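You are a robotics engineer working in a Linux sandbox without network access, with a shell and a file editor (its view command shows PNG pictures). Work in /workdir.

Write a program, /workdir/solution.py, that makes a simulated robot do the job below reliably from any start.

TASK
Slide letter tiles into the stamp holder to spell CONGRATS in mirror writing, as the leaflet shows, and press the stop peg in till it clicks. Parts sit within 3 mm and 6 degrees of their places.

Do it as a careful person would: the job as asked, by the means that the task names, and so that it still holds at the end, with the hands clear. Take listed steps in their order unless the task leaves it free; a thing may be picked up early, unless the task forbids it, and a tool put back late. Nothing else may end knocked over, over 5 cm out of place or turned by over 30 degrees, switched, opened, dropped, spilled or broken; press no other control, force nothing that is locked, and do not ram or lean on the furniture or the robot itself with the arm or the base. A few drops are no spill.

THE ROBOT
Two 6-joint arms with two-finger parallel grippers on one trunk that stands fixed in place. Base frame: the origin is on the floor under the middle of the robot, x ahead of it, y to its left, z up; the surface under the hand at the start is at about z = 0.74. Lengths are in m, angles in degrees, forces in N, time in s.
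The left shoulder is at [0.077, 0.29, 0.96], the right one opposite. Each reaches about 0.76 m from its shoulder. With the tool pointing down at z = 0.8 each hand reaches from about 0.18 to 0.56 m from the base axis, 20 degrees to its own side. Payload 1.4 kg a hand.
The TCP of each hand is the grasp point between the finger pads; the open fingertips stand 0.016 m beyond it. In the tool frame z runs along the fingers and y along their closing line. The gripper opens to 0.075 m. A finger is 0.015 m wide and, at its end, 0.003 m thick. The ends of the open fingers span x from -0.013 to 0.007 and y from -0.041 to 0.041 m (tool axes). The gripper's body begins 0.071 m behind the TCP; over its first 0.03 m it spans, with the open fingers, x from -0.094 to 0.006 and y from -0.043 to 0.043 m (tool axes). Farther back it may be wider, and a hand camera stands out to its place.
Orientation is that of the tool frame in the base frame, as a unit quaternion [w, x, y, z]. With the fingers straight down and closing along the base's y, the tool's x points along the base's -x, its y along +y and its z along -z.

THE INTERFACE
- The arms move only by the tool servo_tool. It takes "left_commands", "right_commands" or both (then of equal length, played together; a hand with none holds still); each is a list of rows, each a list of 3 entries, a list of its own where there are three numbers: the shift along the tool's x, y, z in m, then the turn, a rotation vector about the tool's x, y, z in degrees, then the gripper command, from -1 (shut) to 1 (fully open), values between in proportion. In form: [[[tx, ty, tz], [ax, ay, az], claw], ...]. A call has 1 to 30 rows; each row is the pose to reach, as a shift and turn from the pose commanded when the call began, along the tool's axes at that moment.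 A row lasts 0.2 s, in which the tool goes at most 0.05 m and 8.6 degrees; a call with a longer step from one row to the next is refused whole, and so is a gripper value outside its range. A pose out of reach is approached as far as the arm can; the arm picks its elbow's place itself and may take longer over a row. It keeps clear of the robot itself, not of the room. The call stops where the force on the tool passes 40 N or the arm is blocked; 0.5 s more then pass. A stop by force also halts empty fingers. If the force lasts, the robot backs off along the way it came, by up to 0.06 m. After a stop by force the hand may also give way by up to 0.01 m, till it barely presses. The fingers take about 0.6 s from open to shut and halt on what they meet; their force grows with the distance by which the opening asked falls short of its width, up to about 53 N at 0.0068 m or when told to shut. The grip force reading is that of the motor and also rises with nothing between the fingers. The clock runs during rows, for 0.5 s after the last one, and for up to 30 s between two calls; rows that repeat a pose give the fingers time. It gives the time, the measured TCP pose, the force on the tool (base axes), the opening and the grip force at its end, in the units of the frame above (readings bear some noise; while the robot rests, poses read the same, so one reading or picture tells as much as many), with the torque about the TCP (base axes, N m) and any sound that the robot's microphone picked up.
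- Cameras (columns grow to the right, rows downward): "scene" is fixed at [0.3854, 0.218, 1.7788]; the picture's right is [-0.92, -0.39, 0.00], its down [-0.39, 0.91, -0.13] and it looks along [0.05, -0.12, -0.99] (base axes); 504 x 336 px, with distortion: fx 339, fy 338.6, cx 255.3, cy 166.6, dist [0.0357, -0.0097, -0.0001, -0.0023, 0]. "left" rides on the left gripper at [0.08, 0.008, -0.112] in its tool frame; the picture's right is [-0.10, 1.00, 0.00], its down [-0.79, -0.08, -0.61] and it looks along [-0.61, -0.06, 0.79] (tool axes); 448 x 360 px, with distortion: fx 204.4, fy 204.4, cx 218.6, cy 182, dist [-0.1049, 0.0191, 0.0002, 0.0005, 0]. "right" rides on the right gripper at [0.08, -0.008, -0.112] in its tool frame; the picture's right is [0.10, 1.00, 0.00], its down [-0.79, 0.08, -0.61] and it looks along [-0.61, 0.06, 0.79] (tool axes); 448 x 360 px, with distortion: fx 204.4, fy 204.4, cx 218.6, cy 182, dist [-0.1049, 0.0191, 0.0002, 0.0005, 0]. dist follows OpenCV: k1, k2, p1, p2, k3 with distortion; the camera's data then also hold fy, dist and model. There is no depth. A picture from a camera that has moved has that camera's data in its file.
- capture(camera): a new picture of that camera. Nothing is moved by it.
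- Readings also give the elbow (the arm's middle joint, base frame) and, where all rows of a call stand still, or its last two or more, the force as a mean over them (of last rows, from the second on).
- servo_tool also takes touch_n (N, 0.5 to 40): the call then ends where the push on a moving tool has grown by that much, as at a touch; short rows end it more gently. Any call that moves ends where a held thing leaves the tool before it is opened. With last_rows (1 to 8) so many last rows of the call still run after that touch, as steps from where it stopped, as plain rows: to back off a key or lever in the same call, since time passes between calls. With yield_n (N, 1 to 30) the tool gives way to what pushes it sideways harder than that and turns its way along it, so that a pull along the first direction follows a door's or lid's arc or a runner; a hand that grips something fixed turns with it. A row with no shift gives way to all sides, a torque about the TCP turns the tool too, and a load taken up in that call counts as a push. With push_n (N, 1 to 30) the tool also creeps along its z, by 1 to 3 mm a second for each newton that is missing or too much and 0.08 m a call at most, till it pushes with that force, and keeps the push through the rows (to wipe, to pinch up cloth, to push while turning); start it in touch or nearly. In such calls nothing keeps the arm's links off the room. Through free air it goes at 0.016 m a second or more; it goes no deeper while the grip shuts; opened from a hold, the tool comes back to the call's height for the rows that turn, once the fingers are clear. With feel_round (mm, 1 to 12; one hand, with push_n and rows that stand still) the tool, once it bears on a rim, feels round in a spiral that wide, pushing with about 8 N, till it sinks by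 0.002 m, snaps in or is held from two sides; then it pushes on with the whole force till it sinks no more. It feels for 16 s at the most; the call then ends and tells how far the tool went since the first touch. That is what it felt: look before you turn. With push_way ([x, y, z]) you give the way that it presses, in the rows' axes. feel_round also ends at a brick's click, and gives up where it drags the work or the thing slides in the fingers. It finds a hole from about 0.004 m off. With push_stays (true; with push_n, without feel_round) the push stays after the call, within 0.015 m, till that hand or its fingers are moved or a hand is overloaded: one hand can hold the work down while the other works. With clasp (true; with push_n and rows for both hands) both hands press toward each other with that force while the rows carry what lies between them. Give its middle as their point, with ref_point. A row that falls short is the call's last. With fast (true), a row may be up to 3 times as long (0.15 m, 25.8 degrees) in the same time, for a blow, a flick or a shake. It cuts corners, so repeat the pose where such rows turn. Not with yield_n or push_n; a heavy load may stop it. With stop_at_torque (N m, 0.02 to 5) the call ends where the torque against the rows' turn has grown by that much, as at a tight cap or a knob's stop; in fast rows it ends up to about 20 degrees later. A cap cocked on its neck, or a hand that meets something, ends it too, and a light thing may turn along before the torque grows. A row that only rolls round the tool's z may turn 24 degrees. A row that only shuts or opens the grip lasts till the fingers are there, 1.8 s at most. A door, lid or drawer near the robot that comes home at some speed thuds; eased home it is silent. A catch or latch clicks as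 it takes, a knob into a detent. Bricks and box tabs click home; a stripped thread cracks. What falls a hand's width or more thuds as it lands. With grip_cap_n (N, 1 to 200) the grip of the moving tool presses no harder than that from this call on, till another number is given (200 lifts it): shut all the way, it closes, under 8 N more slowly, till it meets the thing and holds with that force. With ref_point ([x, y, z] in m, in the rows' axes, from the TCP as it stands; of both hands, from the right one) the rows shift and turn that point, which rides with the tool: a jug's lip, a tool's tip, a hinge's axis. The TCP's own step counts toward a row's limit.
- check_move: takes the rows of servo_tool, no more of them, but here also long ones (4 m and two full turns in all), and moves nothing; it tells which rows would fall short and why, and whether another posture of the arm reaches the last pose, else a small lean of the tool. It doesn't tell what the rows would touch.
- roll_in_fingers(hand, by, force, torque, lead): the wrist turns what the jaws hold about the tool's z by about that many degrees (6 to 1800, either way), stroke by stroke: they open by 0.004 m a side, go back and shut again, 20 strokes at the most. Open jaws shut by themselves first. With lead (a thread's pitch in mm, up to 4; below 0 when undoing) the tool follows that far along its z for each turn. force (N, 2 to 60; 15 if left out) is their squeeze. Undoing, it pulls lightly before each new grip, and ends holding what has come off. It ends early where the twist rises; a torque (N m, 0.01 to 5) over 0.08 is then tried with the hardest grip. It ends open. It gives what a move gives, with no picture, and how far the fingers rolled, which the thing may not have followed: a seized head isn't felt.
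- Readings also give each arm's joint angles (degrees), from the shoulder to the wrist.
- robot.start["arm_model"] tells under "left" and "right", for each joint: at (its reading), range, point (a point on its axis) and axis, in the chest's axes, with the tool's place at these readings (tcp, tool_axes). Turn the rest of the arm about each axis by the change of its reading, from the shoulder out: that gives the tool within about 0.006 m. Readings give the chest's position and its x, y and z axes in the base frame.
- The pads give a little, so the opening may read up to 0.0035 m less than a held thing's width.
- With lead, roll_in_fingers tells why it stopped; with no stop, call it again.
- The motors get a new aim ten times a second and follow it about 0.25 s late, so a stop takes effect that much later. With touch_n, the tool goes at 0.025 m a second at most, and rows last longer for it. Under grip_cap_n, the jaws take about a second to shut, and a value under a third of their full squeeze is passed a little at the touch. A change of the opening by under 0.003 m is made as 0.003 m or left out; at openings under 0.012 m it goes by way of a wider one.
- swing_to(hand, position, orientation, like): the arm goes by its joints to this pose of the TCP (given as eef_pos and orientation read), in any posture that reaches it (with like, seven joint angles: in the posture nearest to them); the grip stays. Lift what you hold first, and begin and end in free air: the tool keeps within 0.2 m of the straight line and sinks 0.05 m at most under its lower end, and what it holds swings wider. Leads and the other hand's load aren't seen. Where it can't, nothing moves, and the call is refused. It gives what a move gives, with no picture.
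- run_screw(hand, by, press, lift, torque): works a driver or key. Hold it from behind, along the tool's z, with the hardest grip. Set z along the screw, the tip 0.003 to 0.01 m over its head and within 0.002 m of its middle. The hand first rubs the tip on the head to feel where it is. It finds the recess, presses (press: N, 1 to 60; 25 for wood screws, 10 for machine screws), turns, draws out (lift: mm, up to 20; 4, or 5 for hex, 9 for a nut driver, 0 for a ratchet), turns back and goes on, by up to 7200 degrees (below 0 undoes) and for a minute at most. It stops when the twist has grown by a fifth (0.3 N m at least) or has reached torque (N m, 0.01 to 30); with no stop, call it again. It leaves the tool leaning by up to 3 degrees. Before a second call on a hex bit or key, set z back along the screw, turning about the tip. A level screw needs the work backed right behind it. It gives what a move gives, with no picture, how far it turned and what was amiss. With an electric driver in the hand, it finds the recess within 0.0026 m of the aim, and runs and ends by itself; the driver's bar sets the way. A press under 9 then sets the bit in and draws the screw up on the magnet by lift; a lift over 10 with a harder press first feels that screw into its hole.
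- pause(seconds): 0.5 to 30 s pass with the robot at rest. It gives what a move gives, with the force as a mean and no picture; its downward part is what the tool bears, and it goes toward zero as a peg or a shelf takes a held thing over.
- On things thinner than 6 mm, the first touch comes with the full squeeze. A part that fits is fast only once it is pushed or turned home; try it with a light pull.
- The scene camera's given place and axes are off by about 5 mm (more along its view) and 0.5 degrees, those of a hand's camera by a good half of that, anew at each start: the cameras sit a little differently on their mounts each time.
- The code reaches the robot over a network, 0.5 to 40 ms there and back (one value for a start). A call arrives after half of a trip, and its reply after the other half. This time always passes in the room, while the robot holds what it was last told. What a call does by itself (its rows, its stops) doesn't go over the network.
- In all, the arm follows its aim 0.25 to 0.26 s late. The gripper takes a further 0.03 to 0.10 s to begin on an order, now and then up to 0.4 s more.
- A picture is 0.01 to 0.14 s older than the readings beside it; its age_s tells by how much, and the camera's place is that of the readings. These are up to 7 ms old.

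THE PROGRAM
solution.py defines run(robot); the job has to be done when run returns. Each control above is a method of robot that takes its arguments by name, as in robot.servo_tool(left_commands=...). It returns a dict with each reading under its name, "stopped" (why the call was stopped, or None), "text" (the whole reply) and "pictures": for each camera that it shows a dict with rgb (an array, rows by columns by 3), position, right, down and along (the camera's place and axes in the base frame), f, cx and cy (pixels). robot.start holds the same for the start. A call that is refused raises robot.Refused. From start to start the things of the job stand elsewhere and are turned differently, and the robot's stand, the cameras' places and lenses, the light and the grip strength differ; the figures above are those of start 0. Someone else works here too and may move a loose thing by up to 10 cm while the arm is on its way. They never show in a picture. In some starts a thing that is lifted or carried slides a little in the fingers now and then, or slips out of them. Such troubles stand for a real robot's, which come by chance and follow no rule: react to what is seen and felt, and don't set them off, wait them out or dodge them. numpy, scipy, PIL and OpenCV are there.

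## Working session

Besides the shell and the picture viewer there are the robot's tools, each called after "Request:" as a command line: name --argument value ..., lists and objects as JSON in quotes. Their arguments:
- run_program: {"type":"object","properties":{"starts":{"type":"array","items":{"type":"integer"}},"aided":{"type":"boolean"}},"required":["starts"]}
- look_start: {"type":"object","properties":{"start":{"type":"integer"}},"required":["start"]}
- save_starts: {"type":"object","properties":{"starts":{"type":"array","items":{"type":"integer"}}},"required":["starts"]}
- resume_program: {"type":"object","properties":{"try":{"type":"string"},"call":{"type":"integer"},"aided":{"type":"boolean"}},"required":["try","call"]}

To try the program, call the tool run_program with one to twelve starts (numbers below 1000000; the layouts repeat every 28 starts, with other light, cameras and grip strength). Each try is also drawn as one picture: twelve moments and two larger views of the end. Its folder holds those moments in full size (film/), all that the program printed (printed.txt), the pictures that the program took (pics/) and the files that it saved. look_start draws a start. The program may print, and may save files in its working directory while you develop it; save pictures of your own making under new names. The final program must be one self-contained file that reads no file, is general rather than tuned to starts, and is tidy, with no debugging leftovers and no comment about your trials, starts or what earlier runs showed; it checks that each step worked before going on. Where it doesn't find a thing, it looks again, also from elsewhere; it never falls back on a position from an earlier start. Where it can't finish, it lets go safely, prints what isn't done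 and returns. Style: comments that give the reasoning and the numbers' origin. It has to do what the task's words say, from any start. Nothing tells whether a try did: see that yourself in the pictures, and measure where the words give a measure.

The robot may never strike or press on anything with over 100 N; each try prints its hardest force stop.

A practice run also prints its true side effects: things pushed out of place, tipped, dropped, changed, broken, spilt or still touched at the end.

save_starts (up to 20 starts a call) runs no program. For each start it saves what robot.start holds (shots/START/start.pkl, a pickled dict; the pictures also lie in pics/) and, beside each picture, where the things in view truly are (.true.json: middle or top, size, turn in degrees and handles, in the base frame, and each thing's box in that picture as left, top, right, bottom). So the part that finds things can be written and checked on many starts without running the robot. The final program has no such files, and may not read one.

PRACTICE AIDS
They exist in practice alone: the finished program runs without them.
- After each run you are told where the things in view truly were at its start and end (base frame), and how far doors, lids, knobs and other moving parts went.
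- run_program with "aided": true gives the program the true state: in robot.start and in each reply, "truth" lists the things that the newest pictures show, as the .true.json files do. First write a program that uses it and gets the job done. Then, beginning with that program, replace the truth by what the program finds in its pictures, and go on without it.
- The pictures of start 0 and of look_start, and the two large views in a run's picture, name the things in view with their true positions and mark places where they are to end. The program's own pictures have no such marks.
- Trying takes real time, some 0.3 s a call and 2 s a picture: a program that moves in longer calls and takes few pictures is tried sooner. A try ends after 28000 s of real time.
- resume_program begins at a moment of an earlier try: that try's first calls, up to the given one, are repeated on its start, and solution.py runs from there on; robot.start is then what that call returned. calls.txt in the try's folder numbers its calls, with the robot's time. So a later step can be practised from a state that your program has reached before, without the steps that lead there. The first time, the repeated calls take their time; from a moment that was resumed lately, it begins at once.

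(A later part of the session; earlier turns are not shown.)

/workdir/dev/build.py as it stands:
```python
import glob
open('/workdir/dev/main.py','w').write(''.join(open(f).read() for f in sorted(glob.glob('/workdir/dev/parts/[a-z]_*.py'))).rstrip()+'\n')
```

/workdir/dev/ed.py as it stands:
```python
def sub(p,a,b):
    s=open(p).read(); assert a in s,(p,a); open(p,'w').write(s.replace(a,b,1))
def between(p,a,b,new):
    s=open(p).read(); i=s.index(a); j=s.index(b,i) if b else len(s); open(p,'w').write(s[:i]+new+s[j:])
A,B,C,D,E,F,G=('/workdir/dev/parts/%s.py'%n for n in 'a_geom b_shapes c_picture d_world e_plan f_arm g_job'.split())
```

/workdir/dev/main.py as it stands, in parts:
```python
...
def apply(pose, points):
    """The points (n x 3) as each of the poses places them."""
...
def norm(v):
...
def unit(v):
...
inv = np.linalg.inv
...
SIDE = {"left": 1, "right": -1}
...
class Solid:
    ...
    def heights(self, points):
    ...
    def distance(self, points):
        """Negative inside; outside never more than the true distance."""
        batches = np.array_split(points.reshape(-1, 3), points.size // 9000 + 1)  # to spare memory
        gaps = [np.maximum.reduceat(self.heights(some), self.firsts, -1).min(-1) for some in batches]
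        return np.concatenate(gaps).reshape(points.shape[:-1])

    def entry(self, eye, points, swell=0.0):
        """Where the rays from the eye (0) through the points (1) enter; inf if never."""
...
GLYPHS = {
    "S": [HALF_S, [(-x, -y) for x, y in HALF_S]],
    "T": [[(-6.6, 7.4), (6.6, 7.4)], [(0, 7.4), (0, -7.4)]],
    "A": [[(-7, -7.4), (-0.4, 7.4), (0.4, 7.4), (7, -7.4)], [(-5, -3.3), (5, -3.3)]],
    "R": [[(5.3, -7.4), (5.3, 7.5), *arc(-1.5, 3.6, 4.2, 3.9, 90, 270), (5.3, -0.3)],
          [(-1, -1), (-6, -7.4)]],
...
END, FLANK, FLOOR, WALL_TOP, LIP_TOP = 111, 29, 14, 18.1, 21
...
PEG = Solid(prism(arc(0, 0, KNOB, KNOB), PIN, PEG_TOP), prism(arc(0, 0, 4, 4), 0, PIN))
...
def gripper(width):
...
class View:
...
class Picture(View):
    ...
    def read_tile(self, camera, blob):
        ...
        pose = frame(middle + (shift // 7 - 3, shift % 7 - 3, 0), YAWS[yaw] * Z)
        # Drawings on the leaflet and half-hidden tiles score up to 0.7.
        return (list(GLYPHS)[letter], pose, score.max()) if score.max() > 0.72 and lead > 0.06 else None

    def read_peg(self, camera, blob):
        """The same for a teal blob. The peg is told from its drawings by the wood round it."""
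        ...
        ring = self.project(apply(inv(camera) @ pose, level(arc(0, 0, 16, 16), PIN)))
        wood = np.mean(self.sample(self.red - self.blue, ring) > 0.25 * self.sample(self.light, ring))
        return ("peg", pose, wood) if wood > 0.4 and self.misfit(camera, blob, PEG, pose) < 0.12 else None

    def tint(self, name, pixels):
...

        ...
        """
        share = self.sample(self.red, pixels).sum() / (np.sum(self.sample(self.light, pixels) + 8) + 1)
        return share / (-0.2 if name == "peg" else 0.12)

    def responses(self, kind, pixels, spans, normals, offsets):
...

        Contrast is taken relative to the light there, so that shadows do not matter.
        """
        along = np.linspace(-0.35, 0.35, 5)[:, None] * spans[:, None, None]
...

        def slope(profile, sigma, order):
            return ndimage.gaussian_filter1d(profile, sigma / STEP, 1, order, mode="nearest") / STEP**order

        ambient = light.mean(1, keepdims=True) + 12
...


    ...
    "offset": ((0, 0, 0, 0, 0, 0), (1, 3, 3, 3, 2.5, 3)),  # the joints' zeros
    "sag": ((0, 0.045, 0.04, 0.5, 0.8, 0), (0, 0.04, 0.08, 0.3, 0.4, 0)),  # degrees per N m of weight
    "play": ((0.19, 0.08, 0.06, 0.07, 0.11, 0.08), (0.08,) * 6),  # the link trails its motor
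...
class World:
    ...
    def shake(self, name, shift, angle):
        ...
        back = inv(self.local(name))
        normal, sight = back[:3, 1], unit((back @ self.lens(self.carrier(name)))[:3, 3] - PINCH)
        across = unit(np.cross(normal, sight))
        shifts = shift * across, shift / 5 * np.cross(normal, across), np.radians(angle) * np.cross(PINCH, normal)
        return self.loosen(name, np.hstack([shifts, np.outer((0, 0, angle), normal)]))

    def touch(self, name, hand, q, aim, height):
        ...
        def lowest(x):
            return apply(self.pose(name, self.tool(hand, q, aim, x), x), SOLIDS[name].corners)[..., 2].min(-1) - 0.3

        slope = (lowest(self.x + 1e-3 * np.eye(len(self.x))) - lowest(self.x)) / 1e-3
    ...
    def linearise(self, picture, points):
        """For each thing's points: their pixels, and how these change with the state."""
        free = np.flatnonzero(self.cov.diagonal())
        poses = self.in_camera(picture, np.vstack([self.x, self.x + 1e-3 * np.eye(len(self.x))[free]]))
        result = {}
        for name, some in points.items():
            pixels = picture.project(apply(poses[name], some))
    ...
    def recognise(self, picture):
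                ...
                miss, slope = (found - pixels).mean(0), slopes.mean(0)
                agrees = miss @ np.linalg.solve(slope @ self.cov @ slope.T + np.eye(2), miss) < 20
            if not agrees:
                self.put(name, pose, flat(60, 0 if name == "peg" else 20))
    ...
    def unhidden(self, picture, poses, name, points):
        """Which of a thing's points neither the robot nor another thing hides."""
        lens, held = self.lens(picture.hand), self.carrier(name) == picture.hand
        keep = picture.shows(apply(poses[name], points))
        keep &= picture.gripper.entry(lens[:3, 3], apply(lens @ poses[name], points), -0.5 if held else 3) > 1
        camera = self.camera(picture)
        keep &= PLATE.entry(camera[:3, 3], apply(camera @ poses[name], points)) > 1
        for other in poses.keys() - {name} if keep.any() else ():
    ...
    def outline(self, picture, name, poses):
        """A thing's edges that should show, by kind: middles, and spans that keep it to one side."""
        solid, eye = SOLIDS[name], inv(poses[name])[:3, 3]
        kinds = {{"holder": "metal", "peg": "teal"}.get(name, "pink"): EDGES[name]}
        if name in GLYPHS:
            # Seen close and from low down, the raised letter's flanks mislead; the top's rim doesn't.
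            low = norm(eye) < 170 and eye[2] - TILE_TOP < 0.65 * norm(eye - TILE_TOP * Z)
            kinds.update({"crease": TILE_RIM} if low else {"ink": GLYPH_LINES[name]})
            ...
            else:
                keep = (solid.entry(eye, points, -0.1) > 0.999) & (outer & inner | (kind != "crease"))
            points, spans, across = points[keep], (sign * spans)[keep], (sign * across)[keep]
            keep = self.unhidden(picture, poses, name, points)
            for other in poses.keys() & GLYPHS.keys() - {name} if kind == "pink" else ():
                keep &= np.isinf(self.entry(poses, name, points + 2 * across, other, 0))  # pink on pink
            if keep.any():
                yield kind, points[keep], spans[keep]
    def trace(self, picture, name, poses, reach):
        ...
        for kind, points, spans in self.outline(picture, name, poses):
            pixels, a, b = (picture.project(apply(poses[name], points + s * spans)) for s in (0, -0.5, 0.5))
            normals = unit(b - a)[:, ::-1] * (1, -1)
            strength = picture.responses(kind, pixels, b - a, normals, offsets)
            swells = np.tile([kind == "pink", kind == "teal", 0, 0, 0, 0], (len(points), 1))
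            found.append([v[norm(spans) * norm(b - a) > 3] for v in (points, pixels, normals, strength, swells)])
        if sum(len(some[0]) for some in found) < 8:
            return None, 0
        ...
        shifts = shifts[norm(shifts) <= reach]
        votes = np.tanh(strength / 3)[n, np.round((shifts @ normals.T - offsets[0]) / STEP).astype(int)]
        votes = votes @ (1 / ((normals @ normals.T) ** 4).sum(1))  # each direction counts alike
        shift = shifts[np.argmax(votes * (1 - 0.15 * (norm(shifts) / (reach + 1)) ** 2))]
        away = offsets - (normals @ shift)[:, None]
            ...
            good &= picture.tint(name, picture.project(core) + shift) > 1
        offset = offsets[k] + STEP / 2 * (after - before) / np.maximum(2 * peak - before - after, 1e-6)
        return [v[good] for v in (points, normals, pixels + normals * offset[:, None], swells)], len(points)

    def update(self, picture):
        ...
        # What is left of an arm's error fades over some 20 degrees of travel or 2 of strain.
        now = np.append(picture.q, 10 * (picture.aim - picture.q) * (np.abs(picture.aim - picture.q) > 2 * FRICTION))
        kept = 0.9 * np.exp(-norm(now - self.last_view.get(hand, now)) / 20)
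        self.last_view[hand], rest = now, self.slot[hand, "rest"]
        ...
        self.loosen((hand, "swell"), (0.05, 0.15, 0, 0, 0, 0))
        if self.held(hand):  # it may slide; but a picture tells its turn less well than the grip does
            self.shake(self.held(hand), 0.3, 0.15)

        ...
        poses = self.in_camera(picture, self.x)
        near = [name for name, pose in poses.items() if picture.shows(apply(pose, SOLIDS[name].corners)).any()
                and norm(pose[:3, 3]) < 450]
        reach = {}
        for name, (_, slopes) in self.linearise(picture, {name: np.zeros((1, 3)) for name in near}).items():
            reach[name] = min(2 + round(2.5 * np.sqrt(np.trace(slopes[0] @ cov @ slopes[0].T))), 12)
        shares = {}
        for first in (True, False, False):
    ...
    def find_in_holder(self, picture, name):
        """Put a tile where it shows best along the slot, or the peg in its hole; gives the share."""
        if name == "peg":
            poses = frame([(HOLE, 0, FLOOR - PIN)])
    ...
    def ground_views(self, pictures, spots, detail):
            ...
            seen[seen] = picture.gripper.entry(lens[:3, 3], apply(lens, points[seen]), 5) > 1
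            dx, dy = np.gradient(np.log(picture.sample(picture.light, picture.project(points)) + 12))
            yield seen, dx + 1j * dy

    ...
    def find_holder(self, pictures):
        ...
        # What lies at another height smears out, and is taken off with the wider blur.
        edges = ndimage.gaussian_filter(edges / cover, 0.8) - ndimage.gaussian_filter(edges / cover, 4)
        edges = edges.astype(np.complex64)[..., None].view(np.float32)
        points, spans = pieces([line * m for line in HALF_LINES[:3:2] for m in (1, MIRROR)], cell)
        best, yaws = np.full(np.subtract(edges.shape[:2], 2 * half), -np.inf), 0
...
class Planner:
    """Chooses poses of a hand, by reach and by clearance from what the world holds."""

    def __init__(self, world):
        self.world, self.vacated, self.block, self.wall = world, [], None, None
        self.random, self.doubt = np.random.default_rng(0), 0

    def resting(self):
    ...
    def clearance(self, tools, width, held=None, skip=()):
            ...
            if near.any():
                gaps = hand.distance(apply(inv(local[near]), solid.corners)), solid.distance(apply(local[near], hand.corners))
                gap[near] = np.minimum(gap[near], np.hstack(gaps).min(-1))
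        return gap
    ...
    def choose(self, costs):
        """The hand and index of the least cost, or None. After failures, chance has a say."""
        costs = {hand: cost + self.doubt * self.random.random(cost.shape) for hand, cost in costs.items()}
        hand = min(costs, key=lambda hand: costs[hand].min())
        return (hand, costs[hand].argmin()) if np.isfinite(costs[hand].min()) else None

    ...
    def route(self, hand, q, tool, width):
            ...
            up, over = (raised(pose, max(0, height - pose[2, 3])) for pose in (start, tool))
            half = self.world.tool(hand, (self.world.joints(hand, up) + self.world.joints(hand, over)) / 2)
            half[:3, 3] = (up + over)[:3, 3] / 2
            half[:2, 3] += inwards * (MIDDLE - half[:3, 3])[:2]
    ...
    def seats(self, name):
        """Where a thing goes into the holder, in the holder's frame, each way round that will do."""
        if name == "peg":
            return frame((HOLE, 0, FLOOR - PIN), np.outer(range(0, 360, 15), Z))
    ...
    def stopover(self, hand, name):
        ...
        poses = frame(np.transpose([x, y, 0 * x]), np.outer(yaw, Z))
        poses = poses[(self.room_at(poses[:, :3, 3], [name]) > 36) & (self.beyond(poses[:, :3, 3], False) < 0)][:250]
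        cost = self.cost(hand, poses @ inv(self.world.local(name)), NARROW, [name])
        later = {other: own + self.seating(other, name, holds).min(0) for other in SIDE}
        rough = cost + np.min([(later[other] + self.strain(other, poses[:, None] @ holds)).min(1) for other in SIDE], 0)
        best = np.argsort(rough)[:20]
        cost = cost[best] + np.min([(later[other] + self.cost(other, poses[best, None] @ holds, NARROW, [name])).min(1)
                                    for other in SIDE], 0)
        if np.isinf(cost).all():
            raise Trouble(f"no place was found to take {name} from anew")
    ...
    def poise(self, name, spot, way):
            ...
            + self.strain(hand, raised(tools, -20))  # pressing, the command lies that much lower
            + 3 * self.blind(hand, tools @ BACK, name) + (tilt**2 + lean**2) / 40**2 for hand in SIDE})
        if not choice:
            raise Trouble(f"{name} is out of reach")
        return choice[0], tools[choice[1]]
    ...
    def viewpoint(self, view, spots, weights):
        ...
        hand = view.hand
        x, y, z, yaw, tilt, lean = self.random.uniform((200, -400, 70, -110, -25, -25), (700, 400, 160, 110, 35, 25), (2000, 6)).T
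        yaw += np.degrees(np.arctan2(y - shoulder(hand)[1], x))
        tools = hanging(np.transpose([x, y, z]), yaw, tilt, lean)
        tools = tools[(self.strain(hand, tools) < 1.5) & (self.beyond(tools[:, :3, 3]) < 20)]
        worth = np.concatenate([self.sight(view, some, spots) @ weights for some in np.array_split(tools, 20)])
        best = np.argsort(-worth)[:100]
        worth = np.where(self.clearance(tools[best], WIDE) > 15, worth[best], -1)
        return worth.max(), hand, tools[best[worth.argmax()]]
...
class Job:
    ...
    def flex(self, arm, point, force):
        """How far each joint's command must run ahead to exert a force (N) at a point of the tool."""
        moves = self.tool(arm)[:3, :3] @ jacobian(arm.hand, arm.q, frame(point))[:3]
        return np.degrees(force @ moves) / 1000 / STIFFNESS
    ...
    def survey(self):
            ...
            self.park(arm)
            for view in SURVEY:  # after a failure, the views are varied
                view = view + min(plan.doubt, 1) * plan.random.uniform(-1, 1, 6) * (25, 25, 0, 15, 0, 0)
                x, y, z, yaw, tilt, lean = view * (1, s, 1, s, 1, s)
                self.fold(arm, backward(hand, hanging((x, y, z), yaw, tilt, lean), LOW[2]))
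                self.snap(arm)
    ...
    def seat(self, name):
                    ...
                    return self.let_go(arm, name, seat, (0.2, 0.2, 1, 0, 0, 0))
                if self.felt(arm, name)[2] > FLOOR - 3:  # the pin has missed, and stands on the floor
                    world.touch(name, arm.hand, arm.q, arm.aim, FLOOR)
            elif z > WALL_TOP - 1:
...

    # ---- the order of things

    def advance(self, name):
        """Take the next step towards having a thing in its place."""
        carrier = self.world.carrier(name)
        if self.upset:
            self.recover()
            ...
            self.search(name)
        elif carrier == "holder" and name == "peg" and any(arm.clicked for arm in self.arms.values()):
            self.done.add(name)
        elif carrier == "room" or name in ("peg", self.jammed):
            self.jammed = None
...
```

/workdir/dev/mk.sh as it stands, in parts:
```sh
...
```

```bash
cd /workdir/dev; cat > tidy1.py <<'EOF'
from ed import *
# ---- shapes
sub(B,'''        batches = np.array_split(points.reshape(-1, 3), points.size // 9000 + 1)  # to spare memory
        gaps = [np.maximum.reduceat(self.heights(some), self.firsts, -1).min(-1) for some in batches]
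''','''        batches = np.array_split(points.reshape(-1, 3), points.size // 9000 + 1)  # to spare memory
        gaps = [np.maximum.reduceat(self.heights(p), self.firsts, -1).min(-1) for p in batches]
''')
# ---- pictures
sub(C,'''        # Drawings on the leaflet and half-hidden tiles score up to 0.7.
        return (list(GLYPHS)[letter], pose, score.max()) if score.max() > 0.72 and lead > 0.06 else None
''','''        # Drawings on the leaflet and half-hidden tiles score up to 0.7.
        sure = score.max() > 0.72 and lead > 0.06
        return (list(GLYPHS)[letter], pose, score.max()) if sure else None
''')
sub(C,'''        wood = np.mean(self.sample(self.red - self.blue, ring) > 0.25 * self.sample(self.light, ring))
        return ("peg", pose, wood) if wood > 0.4 and self.misfit(camera, blob, PEG, pose) < 0.12 else None
''','''        wood = np.mean(self.sample(self.red - self.blue - 0.25 * self.light, ring) > 0)
        sure = wood > 0.4 and self.misfit(camera, blob, PEG, pose) < 0.12
        return ("peg", pose, wood) if sure else None
''')
sub(C,'''        share = self.sample(self.red, pixels).sum() / (np.sum(self.sample(self.light, pixels) + 8) + 1)
        return share / (-0.2 if name == "peg" else 0.12)
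''','''        red, light = self.sample(self.red, pixels), self.sample(self.light, pixels) + 8
        return red.sum() / (light.sum() + 1) / (-0.2 if name == "peg" else 0.12)
''')
sub(C,'''            return ndimage.gaussian_filter1d(profile, sigma / STEP, 1, order, mode="nearest") / STEP**order
''','''            per_step = ndimage.gaussian_filter1d(profile, sigma / STEP, 1, order, mode="nearest")
            return per_step / STEP**order
''')
sub(C,'''        Contrast is taken relative to the light there, so that shadows do not matter.
''','''        Contrast is taken relative to the light there, so that shadows do not matter. The
        divisors are the faintest contrasts that stand out from a picture's grain.
''')
# ---- world
sub(D,'''0.3, 0.4, 0)),  # degrees per N m of weight''','''0.3, 0.4, 0)),  # degrees per N m borne''')
sub(D,'''        normal, sight = back[:3, 1], unit((back @ self.lens(self.carrier(name)))[:3, 3] - PINCH)
        across = unit(np.cross(normal, sight))
        shifts = shift * across, shift / 5 * np.cross(normal, across), np.radians(angle) * np.cross(PINCH, normal)
''','''        normal, sight = back[:3, 1], unit((back @ self.lens(self.carrier(name)))[:3, 3] - PINCH)
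        across = unit(np.cross(normal, sight))
        shifts = (shift * across, shift / 5 * np.cross(normal, across),
                  np.radians(angle) * np.cross(PINCH, normal))
''')
sub(D,'''            return apply(self.pose(name, self.tool(hand, q, aim, x), x), SOLIDS[name].corners)[..., 2].min(-1) - 0.3
''','''            pose = self.pose(name, self.tool(hand, q, aim, x), x)
            return apply(pose, SOLIDS[name].corners)[..., 2].min(-1) - 0.3
''')
sub(D,'''        free = np.flatnonzero(self.cov.diagonal())
        poses = self.in_camera(picture, np.vstack([self.x, self.x + 1e-3 * np.eye(len(self.x))[free]]))
''','''        free = np.flatnonzero(self.cov.diagonal())
        states = np.vstack([self.x, self.x + 1e-3 * np.eye(len(self.x))[free]])
        poses = self.in_camera(picture, states)
''')
sub(D,'''                agrees = miss @ np.linalg.solve(slope @ self.cov @ slope.T + np.eye(2), miss) < 20
''','''                # Within 4.5 standard deviations, it is taken not to have been moved.
                agrees = miss @ np.linalg.solve(slope @ self.cov @ slope.T + np.eye(2), miss) < 20
''')
sub(D,'''        lens, held = self.lens(picture.hand), self.carrier(name) == picture.hand
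        keep = picture.shows(apply(poses[name], points))
        keep &= picture.gripper.entry(lens[:3, 3], apply(lens @ poses[name], points), -0.5 if held else 3) > 1
        camera = self.camera(picture)
''','''        lens, camera = self.lens(picture.hand), self.camera(picture)
        margin = -0.5 if self.carrier(name) == picture.hand else 3
        keep = picture.shows(apply(poses[name], points))
        keep &= picture.gripper.entry(lens[:3, 3], apply(lens @ poses[name], points), margin) > 1
''')
sub(D,'''        """A thing's edges that should show, by kind: middles, and spans that keep it to one side."""
''','''        """A thing's edges that should show, by kind: middles, and spans with it to one side."""
''')
sub(D,'''            # Seen close and from low down, the raised letter's flanks mislead; the top's rim doesn't.
''','''            # Close and from low down, the raised letter's flanks mislead; the top's rim doesn't.
''')
sub(D,'''                keep = (solid.entry(eye, points, -0.1) > 0.999) & (outer & inner | (kind != "crease"))
''','''                keep = solid.entry(eye, points, -0.1) > 0.999
                keep &= outer & inner | (kind != "crease")
''')
sub(D,'''            for other in poses.keys() & GLYPHS.keys() - {name} if kind == "pink" else ():
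                keep &= np.isinf(self.entry(poses, name, points + 2 * across, other, 0))  # pink on pink
''','''            if kind == "pink":  # before another tile, the outline does not show
                for other in poses.keys() & GLYPHS.keys() - {name}:
                    keep &= np.isinf(self.entry(poses, name, points + 2 * across, other, 0))
''')
sub(D,'''            pixels, a, b = (picture.project(apply(poses[name], points + s * spans)) for s in (0, -0.5, 0.5))
''','''            pixels, a, b = (picture.project(apply(poses[name], points + s * spans))
                            for s in (0, -0.5, 0.5))
''')
sub(D,'''            found.append([v[norm(spans) * norm(b - a) > 3] for v in (points, pixels, normals, strength, swells)])
''','''            long = norm(spans) * norm(b - a) > 3
            found.append([v[long] for v in (points, pixels, normals, strength, swells)])
''')
sub(D,'''        votes = np.tanh(strength / 3)[n, np.round((shifts @ normals.T - offsets[0]) / STEP).astype(int)]
        votes = votes @ (1 / ((normals @ normals.T) ** 4).sum(1))  # each direction counts alike
''','''        samples = np.round((shifts @ normals.T - offsets[0]) / STEP).astype(int)
        weights = 1 / ((normals @ normals.T) ** 4).sum(1)  # each direction counts alike
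        votes = np.tanh(strength / 3)[n, samples] @ weights
''')
sub(D,'''        offset = offsets[k] + STEP / 2 * (after - before) / np.maximum(2 * peak - before - after, 1e-6)
        return [v[good] for v in (points, normals, pixels + normals * offset[:, None], swells)], len(points)
''','''        vertex = (after - before) / np.maximum(2 * peak - before - after, 1e-6) / 2  # of a parabola
        pixels = pixels + normals * (offsets[k] + STEP * vertex)[:, None]
        return [v[good] for v in (points, normals, pixels, swells)], len(points)
''')
sub(D,'''        now = np.append(picture.q, 10 * (picture.aim - picture.q) * (np.abs(picture.aim - picture.q) > 2 * FRICTION))
''','''        strain = picture.aim - picture.q
        now = np.append(picture.q, 10 * strain * (np.abs(strain) > 2 * FRICTION))
''')
sub(D,'''        if self.held(hand):  # it may slide; but a picture tells its turn less well than the grip does
''','''        if self.held(hand):  # it may slide; but the grip tells its turn better than a picture
''')
sub(D,'''        near = [name for name, pose in poses.items() if picture.shows(apply(pose, SOLIDS[name].corners)).any()
                and norm(pose[:3, 3]) < 450]
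        reach = {}
        for name, (_, slopes) in self.linearise(picture, {name: np.zeros((1, 3)) for name in near}).items():
            reach[name] = min(2 + round(2.5 * np.sqrt(np.trace(slopes[0] @ cov @ slopes[0].T))), 12)
''','''        near = [name for name, pose in poses.items() if norm(pose[:3, 3]) < 450
                and picture.shows(apply(pose, SOLIDS[name].corners)).any()]
        # Each outline is sought within 2.5 standard deviations of where it is due.
        origins = self.linearise(picture, dict.fromkeys(near, np.zeros((1, 3))))
        reach = {name: min(2 + round(2.5 * np.sqrt(np.trace(slopes[0] @ cov @ slopes[0].T))), 12)
                 for name, (_, slopes) in origins.items()}
''')
sub(D,'''        """Put a tile where it shows best along the slot, or the peg in its hole; gives the share."""
''','''        """Try a tile out all along the slot, or the peg in its hole; gives the share found."""
''')
sub(D,'''            dx, dy = np.gradient(np.log(picture.sample(picture.light, picture.project(points)) + 12))
''','''            light = picture.sample(picture.light, picture.project(points))
            dx, dy = np.gradient(np.log(light + 12))
''')
sub(D,'''        edges = ndimage.gaussian_filter(edges / cover, 0.8) - ndimage.gaussian_filter(edges / cover, 4)
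        edges = edges.astype(np.complex64)[..., None].view(np.float32)
''','''        sharp, smeared = (ndimage.gaussian_filter(edges / cover, sigma) for sigma in (0.8, 4))
        edges = (sharp - smeared).astype(np.complex64)[..., None].view(np.float32)
''')
# ---- planning
sub(E,'''                gaps = hand.distance(apply(inv(local[near]), solid.corners)), solid.distance(apply(local[near], hand.corners))
''','''                gaps = (hand.distance(apply(inv(local[near]), solid.corners)),
                        solid.distance(apply(local[near], hand.corners)))
''')
sub(E,'''        costs = {hand: cost + self.doubt * self.random.random(cost.shape) for hand, cost in costs.items()}
''','''        costs = {hand: cost + self.doubt * self.random.random(cost.shape)
                 for hand, cost in costs.items()}
''')
sub(E,'''            half = self.world.tool(hand, (self.world.joints(hand, up) + self.world.joints(hand, over)) / 2)
''','''            half = self.world.tool(hand, self.world.joints(hand, np.array([up, over])).mean(0))
''')
sub(E,'''        """Where a thing goes into the holder, in the holder's frame, each way round that will do."""
''','''        """Where a thing goes in, in the holder's frame, each way round that will do."""
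''')
sub(E,'''        poses = poses[(self.room_at(poses[:, :3, 3], [name]) > 36) & (self.beyond(poses[:, :3, 3], False) < 0)][:250]
        cost = self.cost(hand, poses @ inv(self.world.local(name)), NARROW, [name])
        later = {other: own + self.seating(other, name, holds).min(0) for other in SIDE}
        rough = cost + np.min([(later[other] + self.strain(other, poses[:, None] @ holds)).min(1) for other in SIDE], 0)
        best = np.argsort(rough)[:20]
        cost = cost[best] + np.min([(later[other] + self.cost(other, poses[best, None] @ holds, NARROW, [name])).min(1)
                                    for other in SIDE], 0)
''','''        spots = poses[:, :3, 3]  # open fingers need 36 mm round a tile's middle
        poses = poses[(self.room_at(spots, [name]) > 36) & (self.beyond(spots, False) < 0)][:250]
        cost = self.cost(hand, poses @ inv(self.world.local(name)), NARROW, [name])
        later = {other: own + self.seating(other, name, holds).min(0) for other in SIDE}
        # All are ranked by reach alone, which is quick; the best of them by clearance too.
        tools = poses[:, None] @ holds
        rough = [later[other] + self.strain(other, tools) for other in SIDE]
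        best = np.argsort(cost + np.min(rough, (0, 2)))[:20]
        fine = [later[other] + self.cost(other, tools[best], NARROW, [name]) for other in SIDE]
        cost = cost[best] + np.min(fine, (0, 2))
''')
sub(E,'''            + 3 * self.blind(hand, tools @ BACK, name) + (tilt**2 + lean**2) / 40**2 for hand in SIDE})
''','''            + 3 * self.blind(hand, tools @ BACK, name) + (tilt**2 + lean**2) / 40**2
            for hand in SIDE})
''')
sub(E,'''        x, y, z, yaw, tilt, lean = self.random.uniform((200, -400, 70, -110, -25, -25), (700, 400, 160, 110, 35, 25), (2000, 6)).T
''','''        x, y, z, yaw, tilt, lean = self.random.uniform(
            (200, -400, 70, -110, -25, -25), (700, 400, 160, 110, 35, 25), (2000, 6)).T
''')
sub(E,'''        worth = np.concatenate([self.sight(view, some, spots) @ weights for some in np.array_split(tools, 20)])
''','''        worth = np.concatenate([self.sight(view, some, spots) @ weights
                                for some in np.array_split(tools, 20)])
''')
sub(E,'''    """Chooses poses of a hand, by reach and by clearance from what the world holds."""
''','''    """Chooses poses of a hand, by reach and by clearance from what the world holds.

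    Costs share one scale: 3 at a joint's limit or an obstacle, 1 for 35 degrees of tilt,
    6 for having to stand a tile down and take it anew.
    """
''')
# ---- job
sub(G,'''        """How far each joint's command must run ahead to exert a force (N) at a point of the tool."""
''','''        """How far each joint's command must run ahead for a force (N) at a point of the tool."""
''')
sub(G,'''            for view in SURVEY:  # after a failure, the views are varied
                view = view + min(plan.doubt, 1) * plan.random.uniform(-1, 1, 6) * (25, 25, 0, 15, 0, 0)
                x, y, z, yaw, tilt, lean = view * (1, s, 1, s, 1, s)
''','''            for view in SURVEY:  # after a failure, the views are varied
                change = min(plan.doubt, 1) * plan.random.uniform(-1, 1, 6) * (25, 25, 0, 15, 0, 0)
                x, y, z, yaw, tilt, lean = (view + change) * (1, s, 1, s, 1, s)
''')
sub(G,'''                if self.felt(arm, name)[2] > FLOOR - 3:  # the pin has missed, and stands on the floor
''','''                if self.felt(arm, name)[2] > FLOOR - 3:  # the pin stands beside the hole
''')
sub(G,'''        elif carrier == "holder" and name == "peg" and any(arm.clicked for arm in self.arms.values()):
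            self.done.add(name)
''','''        elif carrier == "holder" and name == "peg" and self.clicked():
            self.done.add(name)
''')
sub(G,'''    # ---- the order of things

''','''    # ---- the order of things

    def clicked(self):
        return any(arm.clicked for arm in self.arms.values())

''')
EOF
python tidy1.py && cd .. && sh dev/mk.sh; rm -f trace.txt; awk 'length>100{print FILENAME":"FNR": "$0}' dev/parts/*.py; python - <<'EOF'
import ast,re,collections
src=open('/workdir/dev/main.py').read()
t=ast.parse(src)
names=collections.Counter(n.id for n in ast.walk(t) if isinstance(n,ast.Name) and isinstance(n.ctx,ast.Load))
attrs=collections.Counter(n.attr for n in ast.walk(t) if isinstance(n,ast.Attribute) and isinstance(n.ctx,ast.Load))
for n in ast.walk(t):
    if isinstance(n,(ast.FunctionDef,ast.ClassDef)) and not names[n.name] and not attrs[n.name] and not n.name.startswith('__'): print('unused def',n.name)
    if isinstance(n,ast.Name) and isinstance(n.ctx,ast.Store) and not names[n.id]: print('unused name',n.id,n.lineno)
    if isinstance(n,ast.Attribute) and isinstance(n.ctx,ast.Store) and not attrs[n.attr]: print('unused attr',n.attr,n.lineno)
for f in ast.walk(t):
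    if isinstance(f,ast.FunctionDef):
        loads={n.id for n in ast.walk(f) if isinstance(n,ast.Name) and isinstance(n.ctx,ast.Load)}
        st={n.id for n in ast.walk(f) if isinstance(n,ast.Name) and isinstance(n.ctx,ast.Store)}|{a.arg for a in f.args.args}
        u=st-loads-{'_','self'}
        if u: print(f.name,u)
EOF
```

```text
unused name _ 658
unused name _ 901
unused name _ 1300
unused name _ 1517
unused name _ 1558
unused name _ 1706
unused name _ 1848
unused name _ 410
unused name _ 669
unused name _ 687
unused name _ 1119
unused name _ 1708
unused name _ 1524
unused name _ 662
unused name _ 817
unused name _ 840
unused name _ 841
```

```bash
cd /workdir; python dev/build.py; cp dev/main.py solution.py; cp -r dev/parts dev/parts_031; rm -f trace.txt; python -c "import solution"; wc solution.py; ls; df -h /workdir | tail -1
```

```text
 1878 11984 93718 solution.py
dev
pics
runs
shots
solution.py
start0
/dev/vda        252G  7.6G   74G  10% /
```

Request:
run_program --starts '[54,55,57,58,63,64]'

```text
start 54: the program ran to its end; ended at 963 s after 574 calls; force stops 0; side effects: none; picture: runs/031_start54/film.png
truly, at the start (base frame, m): stamp holder middle [0.418, -0.014, 0.751], turned -139.0 degrees; letter s tile middle [0.619, 0.083, 0.752], turned -116.0 degrees; letter t tile middle [0.478, -0.062, 0.752], turned 51.0 degrees; letter a tile middle [0.415, 0.086, 0.752], turned -150.0 degrees; letter r tile middle [0.393, 0.135, 0.752], turned 143.0 degrees; letter g tile middle [0.544, -0.109, 0.752], turned 72.0 degrees; letter n tile middle [0.36, 0.029, 0.752], turned 77.0 degrees; letter o tile middle [0.642, 0.157, 0.752], turned -172.0 degrees; letter c tile middle [0.58, -0.026, 0.752], turned 90.0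 degrees; teal stop peg middle [0.253, -0.17, 0.761], turned 112.0 degrees; peg block middle [0.253, -0.17, 0.747], turned -158.0 degrees; letter y tile middle [0.368, -0.205, 0.752], turned -119.0 degrees; letter e tile middle [0.552, 0.078, 0.752], turned -144.0 degrees; red velvet bar middle [0.152, -0.4, 0.753], turned -126.0 degrees; stamp leaflet middle [0.69, -0.249, 0.873], turned -139.0 degrees
truly, at the end (base frame, m): stamp holder middle [0.419, -0.014, 0.751], turned -139.0 degrees; letter s tile middle [0.486, 0.045, 0.766], turned -139.0 degrees; letter t tile middle [0.47, 0.031, 0.766], turned -139.0 degrees; letter a tile middle [0.454, 0.017, 0.766], turned -139.0 degrees; letter r tile middle [0.437, 0.002, 0.766], turned -139.0 degrees; letter g tile middle [0.421, -0.012, 0.766], turned -139.0 degrees; letter n tile middle [0.404, -0.027, 0.766], turned 41.0 degrees; letter o tile middle [0.388, -0.041, 0.766], turned 41.0 degrees; letter c tile middle [0.371, -0.055, 0.766], turned -139.0 degrees; teal stop peg middle [0.353, -0.071, 0.761], turned -175.0 degrees; red velvet bar middle [0.152, -0.4, 0.753], turned -126.0 degrees; letter y tile middle [0.368, -0.205, 0.752], turned -119.0 degrees; peg block middle [0.253, -0.17, 0.747], turned -158.0 degrees; blondie middle [0.085, -0.46, 0.753], turned -143.0 degrees
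S is not where it should be

start 55: the program ran to its end; ended at 942 s after 579 calls; force stops 0; side effects: none; picture: runs/031_start55/film.png
truly, at the start (base frame, m): stamp holder middle [0.462, 0.102, 0.751], turned -136.0 degrees; letter s tile middle [0.663, 0.1, 0.752], turned -120.0 degrees; letter t tile middle [0.309, 0.009, 0.752], turned 180.0 degrees; letter a tile middle [0.479, 0.223, 0.752], turned 174.0 degrees; letter r tile middle [0.576, 0.196, 0.752], turned -171.0 degrees; letter g tile middle [0.472, -0.006, 0.752], turned 147.0 degrees; letter n tile middle [0.35, -0.187, 0.752], turned 3.0 degrees; letter o tile middle [0.515, 0.033, 0.752], turned 102.0 degrees; letter c tile middle [0.602, 0.06, 0.752], turned 124.0 degrees; teal stop peg middle [0.384, -0.089, 0.761], turned 126.0 degrees; peg block middle [0.384, -0.089, 0.747], turned -144.0 degrees; letter y tile middle [0.438, -0.134, 0.752], turned -119.0 degrees; lemon bar middle [0.159, -0.265, 0.753], turned -139.0 degrees; red velvet bar middle [0.223, -0.329, 0.753], turned -126.0 degrees; letter e tile middle [0.622, 0.148, 0.752], turned -144.0 degrees; blondie middle [0.156, -0.389, 0.753], turned -143.0 degrees
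truly, at the end (base frame, m): stamp holder middle [0.463, 0.102, 0.751], turned -135.0 degrees; letter s tile middle [0.526, 0.165, 0.766], turned -135.0 degrees; letter t tile middle [0.511, 0.15, 0.766], turned -135.0 degrees; letter a tile middle [0.495, 0.135, 0.766], turned -135.0 degrees; letter r tile middle [0.48, 0.119, 0.766], turned -135.0 degrees; letter g tile middle [0.464, 0.104, 0.766], turned -135.0 degrees; letter n tile middle [0.449, 0.088, 0.766], turned 45.0 degrees; letter o tile middle [0.433, 0.073, 0.766], turned 45.0 degrees; letter c tile middle [0.418, 0.058, 0.766], turned -135.0 degrees; teal stop peg middle [0.401, 0.041, 0.761], turned 125.0 degrees; red velvet bar middle [0.223, -0.329, 0.753], turned -126.0 degrees; blondie middle [0.156, -0.389, 0.753], turned -143.0 degrees; lemon bar middle [0.159, -0.265, 0.753], turned -139.0 degrees
stopped in row 11 (left hand): the held thing left the tool; the commanded pose is now the measured one

start 57: the program ran to its end; ended at 907 s after 532 calls; force stops 0; side effects: none; picture: runs/031_start57/film.png
truly, at the start (base frame, m): stamp holder middle [0.38, -0.078, 0.751], turned -137.0 degrees; letter s tile middle [0.554, -0.036, 0.752], turned -119.0 degrees; letter t tile middle [0.291, 0.021, 0.752], turned 179.0 degrees; letter a tile middle [0.339, 0.056, 0.752], turned 118.0 degrees; letter r tile middle [0.604, 0.027, 0.752], turned -130.0 degrees; letter g tile middle [0.529, 0.126, 0.752], turned 11.0 degrees; letter n tile middle [0.462, -0.111, 0.752], turned -164.0 degrees; letter o tile middle [0.213, -0.142, 0.752], turned 65.0 degrees; letter c tile middle [0.41, 0.062, 0.752], turned 165.0 degrees; teal stop peg middle [0.23, -0.263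, 0.761], turned 147.0 degrees; letter y tile middle [0.332, -0.24, 0.752], turned -119.0 degrees; peg block middle [0.23, -0.263, 0.747], turned -123.0 degrees; stamp leaflet middle [0.545, -0.334, 0.873], turned -127.0 degrees; letter e tile middle [0.516, 0.042, 0.752], turned -144.0 degrees
truly, at the end (base frame, m): stamp holder middle [0.38, -0.078, 0.751], turned -137.0 degrees; letter s tile middle [0.446, -0.017, 0.766], turned -137.0 degrees; letter t tile middle [0.429, -0.032, 0.766], turned -137.0 degrees; letter a tile middle [0.414, -0.047, 0.766], turned -137.0 degrees; letter r tile middle [0.397, -0.061, 0.766], turned -137.0 degrees; letter g tile middle [0.382, -0.076, 0.766], turned -137.0 degrees; letter n tile middle [0.366, -0.091, 0.766], turned 43.0 degrees; letter o tile middle [0.35, -0.106, 0.766], turned 43.0 degrees; letter c tile middle [0.334, -0.121, 0.766], turned -137.0 degrees; teal stop peg middle [0.317, -0.137, 0.762], turned 161.0 degrees; stamp leaflet middle [0.545, -0.334, 0.873], turned -127.0 degrees; letter y tile middle [0.332, -0.24, 0.752], turned -119.0 degrees; peg block middle [0.231, -0.263, 0.747], turned -123.0 degrees

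start 58: the program ran to its end; ended at 880 s after 535 calls; force stops 0; side effects: none; picture: runs/031_start58/film.png
truly, at the start (base frame, m): stamp holder middle [0.275, 0.116, 0.751], turned -76.0 degrees; letter s tile middle [0.459, 0.249, 0.752], turned -76.0 degrees; letter t tile middle [0.279, -0.111, 0.752], turned -109.0 degrees; letter a tile middle [0.466, -0.021, 0.752], turned -159.0 degrees; letter r tile middle [0.36, 0.133, 0.752], turned -178.0 degrees; letter g tile middle [0.532, -0.143, 0.752], turned 72.0 degrees; letter n tile middle [0.511, 0.183, 0.752], turned -102.0 degrees; letter o tile middle [0.442, 0.321, 0.752], turned -158.0 degrees; letter c tile middle [0.562, 0.151, 0.752], turned -18.0 degrees; teal stop peg middle [0.323, -0.173, 0.761], turned -172.0 degrees; lemon bar middle [0.35, -0.375, 0.753], turned -94.0 degrees; brownie middle [0.345, -0.465, 0.753], turned -85.0 degrees; letter e tile middle [0.385, 0.245, 0.752], turned -99.0 degrees; red velvet bar middle [0.44, -0.375, 0.753], turned -81.0 degrees; blondie middle [0.435, -0.465, 0.753], turned -98.0 degrees; pink box inner wall middle [0.39, -0.569, 0.741], turned to -0.0 degrees (shut 90.0, open 0.0)
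truly, at the end (base frame, m): stamp holder middle [0.275, 0.116, 0.751], turned -76.0 degrees; letter s tile middle [0.254, 0.203, 0.766], turned -76.0 degrees; letter t tile middle [0.259, 0.182, 0.766], turned -76.0 degrees; letter a tile middle [0.264, 0.161, 0.766], turned -76.0 degrees; letter r tile middle [0.27, 0.14, 0.766], turned -76.0 degrees; letter g tile middle [0.275, 0.119, 0.766], turned -76.0 degrees; letter n tile middle [0.28, 0.098, 0.766], turned -76.0 degrees; letter o tile middle [0.285, 0.076, 0.766], turned -76.0 degrees; letter c tile middle [0.29, 0.055, 0.766], turned -76.0 degrees; teal stop peg middle [0.296, 0.032, 0.761], turned -113.0 degrees; lemon bar middle [0.35, -0.375, 0.753], turned -94.0 degrees; letter e tile middle [0.385, 0.245, 0.752], turned -99.0 degrees; brownie middle [0.345, -0.465, 0.753], turned -85.0 degrees; red velvet bar middle [0.44, -0.375, 0.753], turned -81.0 degrees; peg block middle [0.323, -0.173, 0.747], turned -82.0 degrees; blondie middle [0.435, -0.465, 0.753], turned -98.0 degrees
truly, parts that move: pink box inner wall turns from 90 (shut) to 0 (open) degrees: -0 at the start, -0 to -0 on the way, -0 at the end

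start 63: the program ran to its end; ended at 678 s after 403 calls; force stops 0; side effects: none; picture: runs/031_start63/film.png
truly, at the start (base frame, m): stamp holder middle [0.627, 0.096, 0.751], turned -31.0 degrees; letter s tile middle [0.464, -0.039, 0.752], turned -97.0 degrees; letter t tile middle [0.271, -0.117, 0.752], turned -110.0 degrees; letter a tile middle [0.533, -0.014, 0.752], turned -72.0 degrees; letter r tile middle [0.227, -0.025, 0.752], turned 124.0 degrees; letter g tile middle [0.395, 0.113, 0.752], turned -82.0 degrees; letter n tile middle [0.382, -0.114, 0.752], turned -140.0 degrees; letter o tile middle [0.39, -0.213, 0.752], turned 130.0 degrees; letter c tile middle [0.283, -0.054, 0.752], turned -84.0 degrees; teal stop peg middle [0.278, -0.275, 0.761], turned 145.0 degrees; letter y tile middle [0.332, -0.24, 0.752], turned -119.0 degrees; peg block middle [0.278, -0.275, 0.747], turned -125.0 degrees; letter e tile middle [0.516, 0.042, 0.752], turned -144.0 degrees; stamp leaflet middle [0.678, -0.24, 0.873], turned -143.0 degrees
truly, at the end (base frame, m): stamp holder middle [0.627, 0.096, 0.751], turned -31.0 degrees; letter s tile middle [0.714, 0.042, 0.766], turned -31.0 degrees; letter t tile middle [0.271, -0.117, 0.752], turned -110.0 degrees; letter a tile middle [0.533, -0.014, 0.752], turned -72.0 degrees; letter r tile middle [0.227, -0.025, 0.752], turned 124.0 degrees; letter g tile middle [0.395, 0.113, 0.752], turned -82.0 degrees; letter n tile middle [0.382, -0.114, 0.752], turned -140.0 degrees; letter o tile middle [0.39, -0.213, 0.752], turned 130.0 degrees; letter c tile middle [0.283, -0.054, 0.752], turned -84.0 degrees; teal stop peg middle [0.278, -0.275, 0.761], turned 145.0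 degrees; peg block middle [0.278, -0.275, 0.747], turned -125.0 degrees; letter y tile middle [0.332, -0.24, 0.752], turned -119.0 degrees
stopped in row 4 (left hand): the arm was blocked; the commanded pose is now the measured one
stopped in row 4 (left hand): the arm was blocked; the commanded pose is now the measured one
holder is not where it should be
holder is not where it should be
no hand can push S home
no hand can push S home
no hand can push S home
no hand can push S home
Not put in: S, T, A, R, G, N, O, C, peg

start 64: the program ran to its end; ended at 1034 s after 597 calls; force stops 0; side effects: none; picture: runs/031_start64/film.png
truly, at the start (base frame, m): stamp holder middle [0.431, 0.024, 0.751], turned 159.0 degrees; letter s tile middle [0.572, -0.061, 0.752], turned -135.0 degrees; letter t tile middle [0.344, -0.12, 0.752], turned 137.0 degrees; letter a tile middle [0.409, -0.11, 0.752], turned 58.0 degrees; letter r tile middle [0.492, -0.136, 0.752], turned -55.0 degrees; letter g tile middle [0.176, -0.238, 0.752], turned -37.0 degrees; letter n tile middle [0.249, -0.291, 0.752], turned 56.0 degrees; letter o tile middle [0.608, 0.007, 0.752], turned -119.0 degrees; letter c tile middle [0.606, 0.14, 0.752], turned 45.0 degrees; teal stop peg middle [0.24, -0.086, 0.761], turned 117.0 degrees; peg block middle [0.24, -0.086, 0.747], turned -153.0 degrees; letter y tile middle [0.368, -0.205, 0.752], turned -119.0 degrees; letter e tile middle [0.552, 0.078, 0.752], turned -144.0 degrees; stamp leaflet middle [0.608, -0.233, 0.873], turned -133.0 degrees; red velvet bar middle [0.152, -0.4, 0.753], turned -126.0 degrees
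truly, at the end (base frame, m): stamp holder middle [0.431, 0.024, 0.751], turned 159.0 degrees; letter s tile middle [0.515, -0.008, 0.766], turned 159.0 degrees; letter t tile middle [0.495, -0.001, 0.766], turned 159.0 degrees; letter a tile middle [0.475, 0.007, 0.766], turned 159.0 degrees; letter r tile middle [0.454, 0.015, 0.766], turned 159.0 degrees; letter g tile middle [0.434, 0.023, 0.766], turned 159.0 degrees; letter n tile middle [0.414, 0.031, 0.766], turned -21.0 degrees; letter o tile middle [0.393, 0.039, 0.766], turned 159.0 degrees; letter c tile middle [0.373, 0.046, 0.766], turned 159.0 degrees; teal stop peg middle [0.35, 0.055, 0.761], turned 81.0 degrees; letter y tile middle [0.368, -0.205, 0.752], turned -119.0 degrees; stamp leaflet middle [0.608, -0.233, 0.873], turned -133.0 degrees
truly, parts that move: pink box inner wall turns from 90 (shut) to 0 (open) degrees: -0 at the start, -0 to -0 on the way, -0 at the end; pink box wall top turns from 90 (shut) to 0 (open) degrees: -0 at the start, -0 to -0 on the way, -0 at the end; pink box front wall turns from 90 (shut) to 0 (open) degrees: -0 at the start, -0 to -0 on the way, -0 at the end; pink box right front ear turns from 90 (shut) to 0 (open) degrees: -0 at the start, -0 to -0 on the way, -0 at the end; pink box left front ear turns from 90 (shut) to 0 (open) degrees: -0 at the start, -0 to -0 on the way, -0 at the end
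```

```bash
cd /workdir; cmp solution.py dev/main.py && echo same; ls runs/031_start63; ls runs/031_start63/pics | wc -l; head -c 600 runs/031_start63/calls.txt; echo; grep -n -i "stop\|block" runs/031_start63/calls.txt | head
```

```text
same
calls.txt
film
film.png
pics
printed.txt
solution.py
176
1 3.1 s servo_tool
2 3.9 s swing_to
3 7.2 s servo_tool
4 7.9 s swing_to
5 10.9 s servo_tool
6 11.9 s pause
7 11.9 s capture
8 16.4 s servo_tool
9 17.4 s pause
10 17.4 s capture
11 21.8 s servo_tool
12 22.8 s pause
13 22.9 s capture
14 27.3 s servo_tool
15 28.3 s pause
16 28.3 s capture
17 35.0 s servo_tool
18 37.0 s servo_tool
19 38.0 s pause
20 38.0 s capture
21 43.0 s servo_tool
22 44.0 s pause
23 44.0 s capture
24 46.9 s servo_tool
25 47.9 s pause
26 48.0 s capture
27 51.0 s servo_tool
28 52.0 s pause
29 52.0 s capture
30 57.0 s servo_tool
31 57.7 s swing_to
32 60.8 s servo_tool
33 61.8 s p
```

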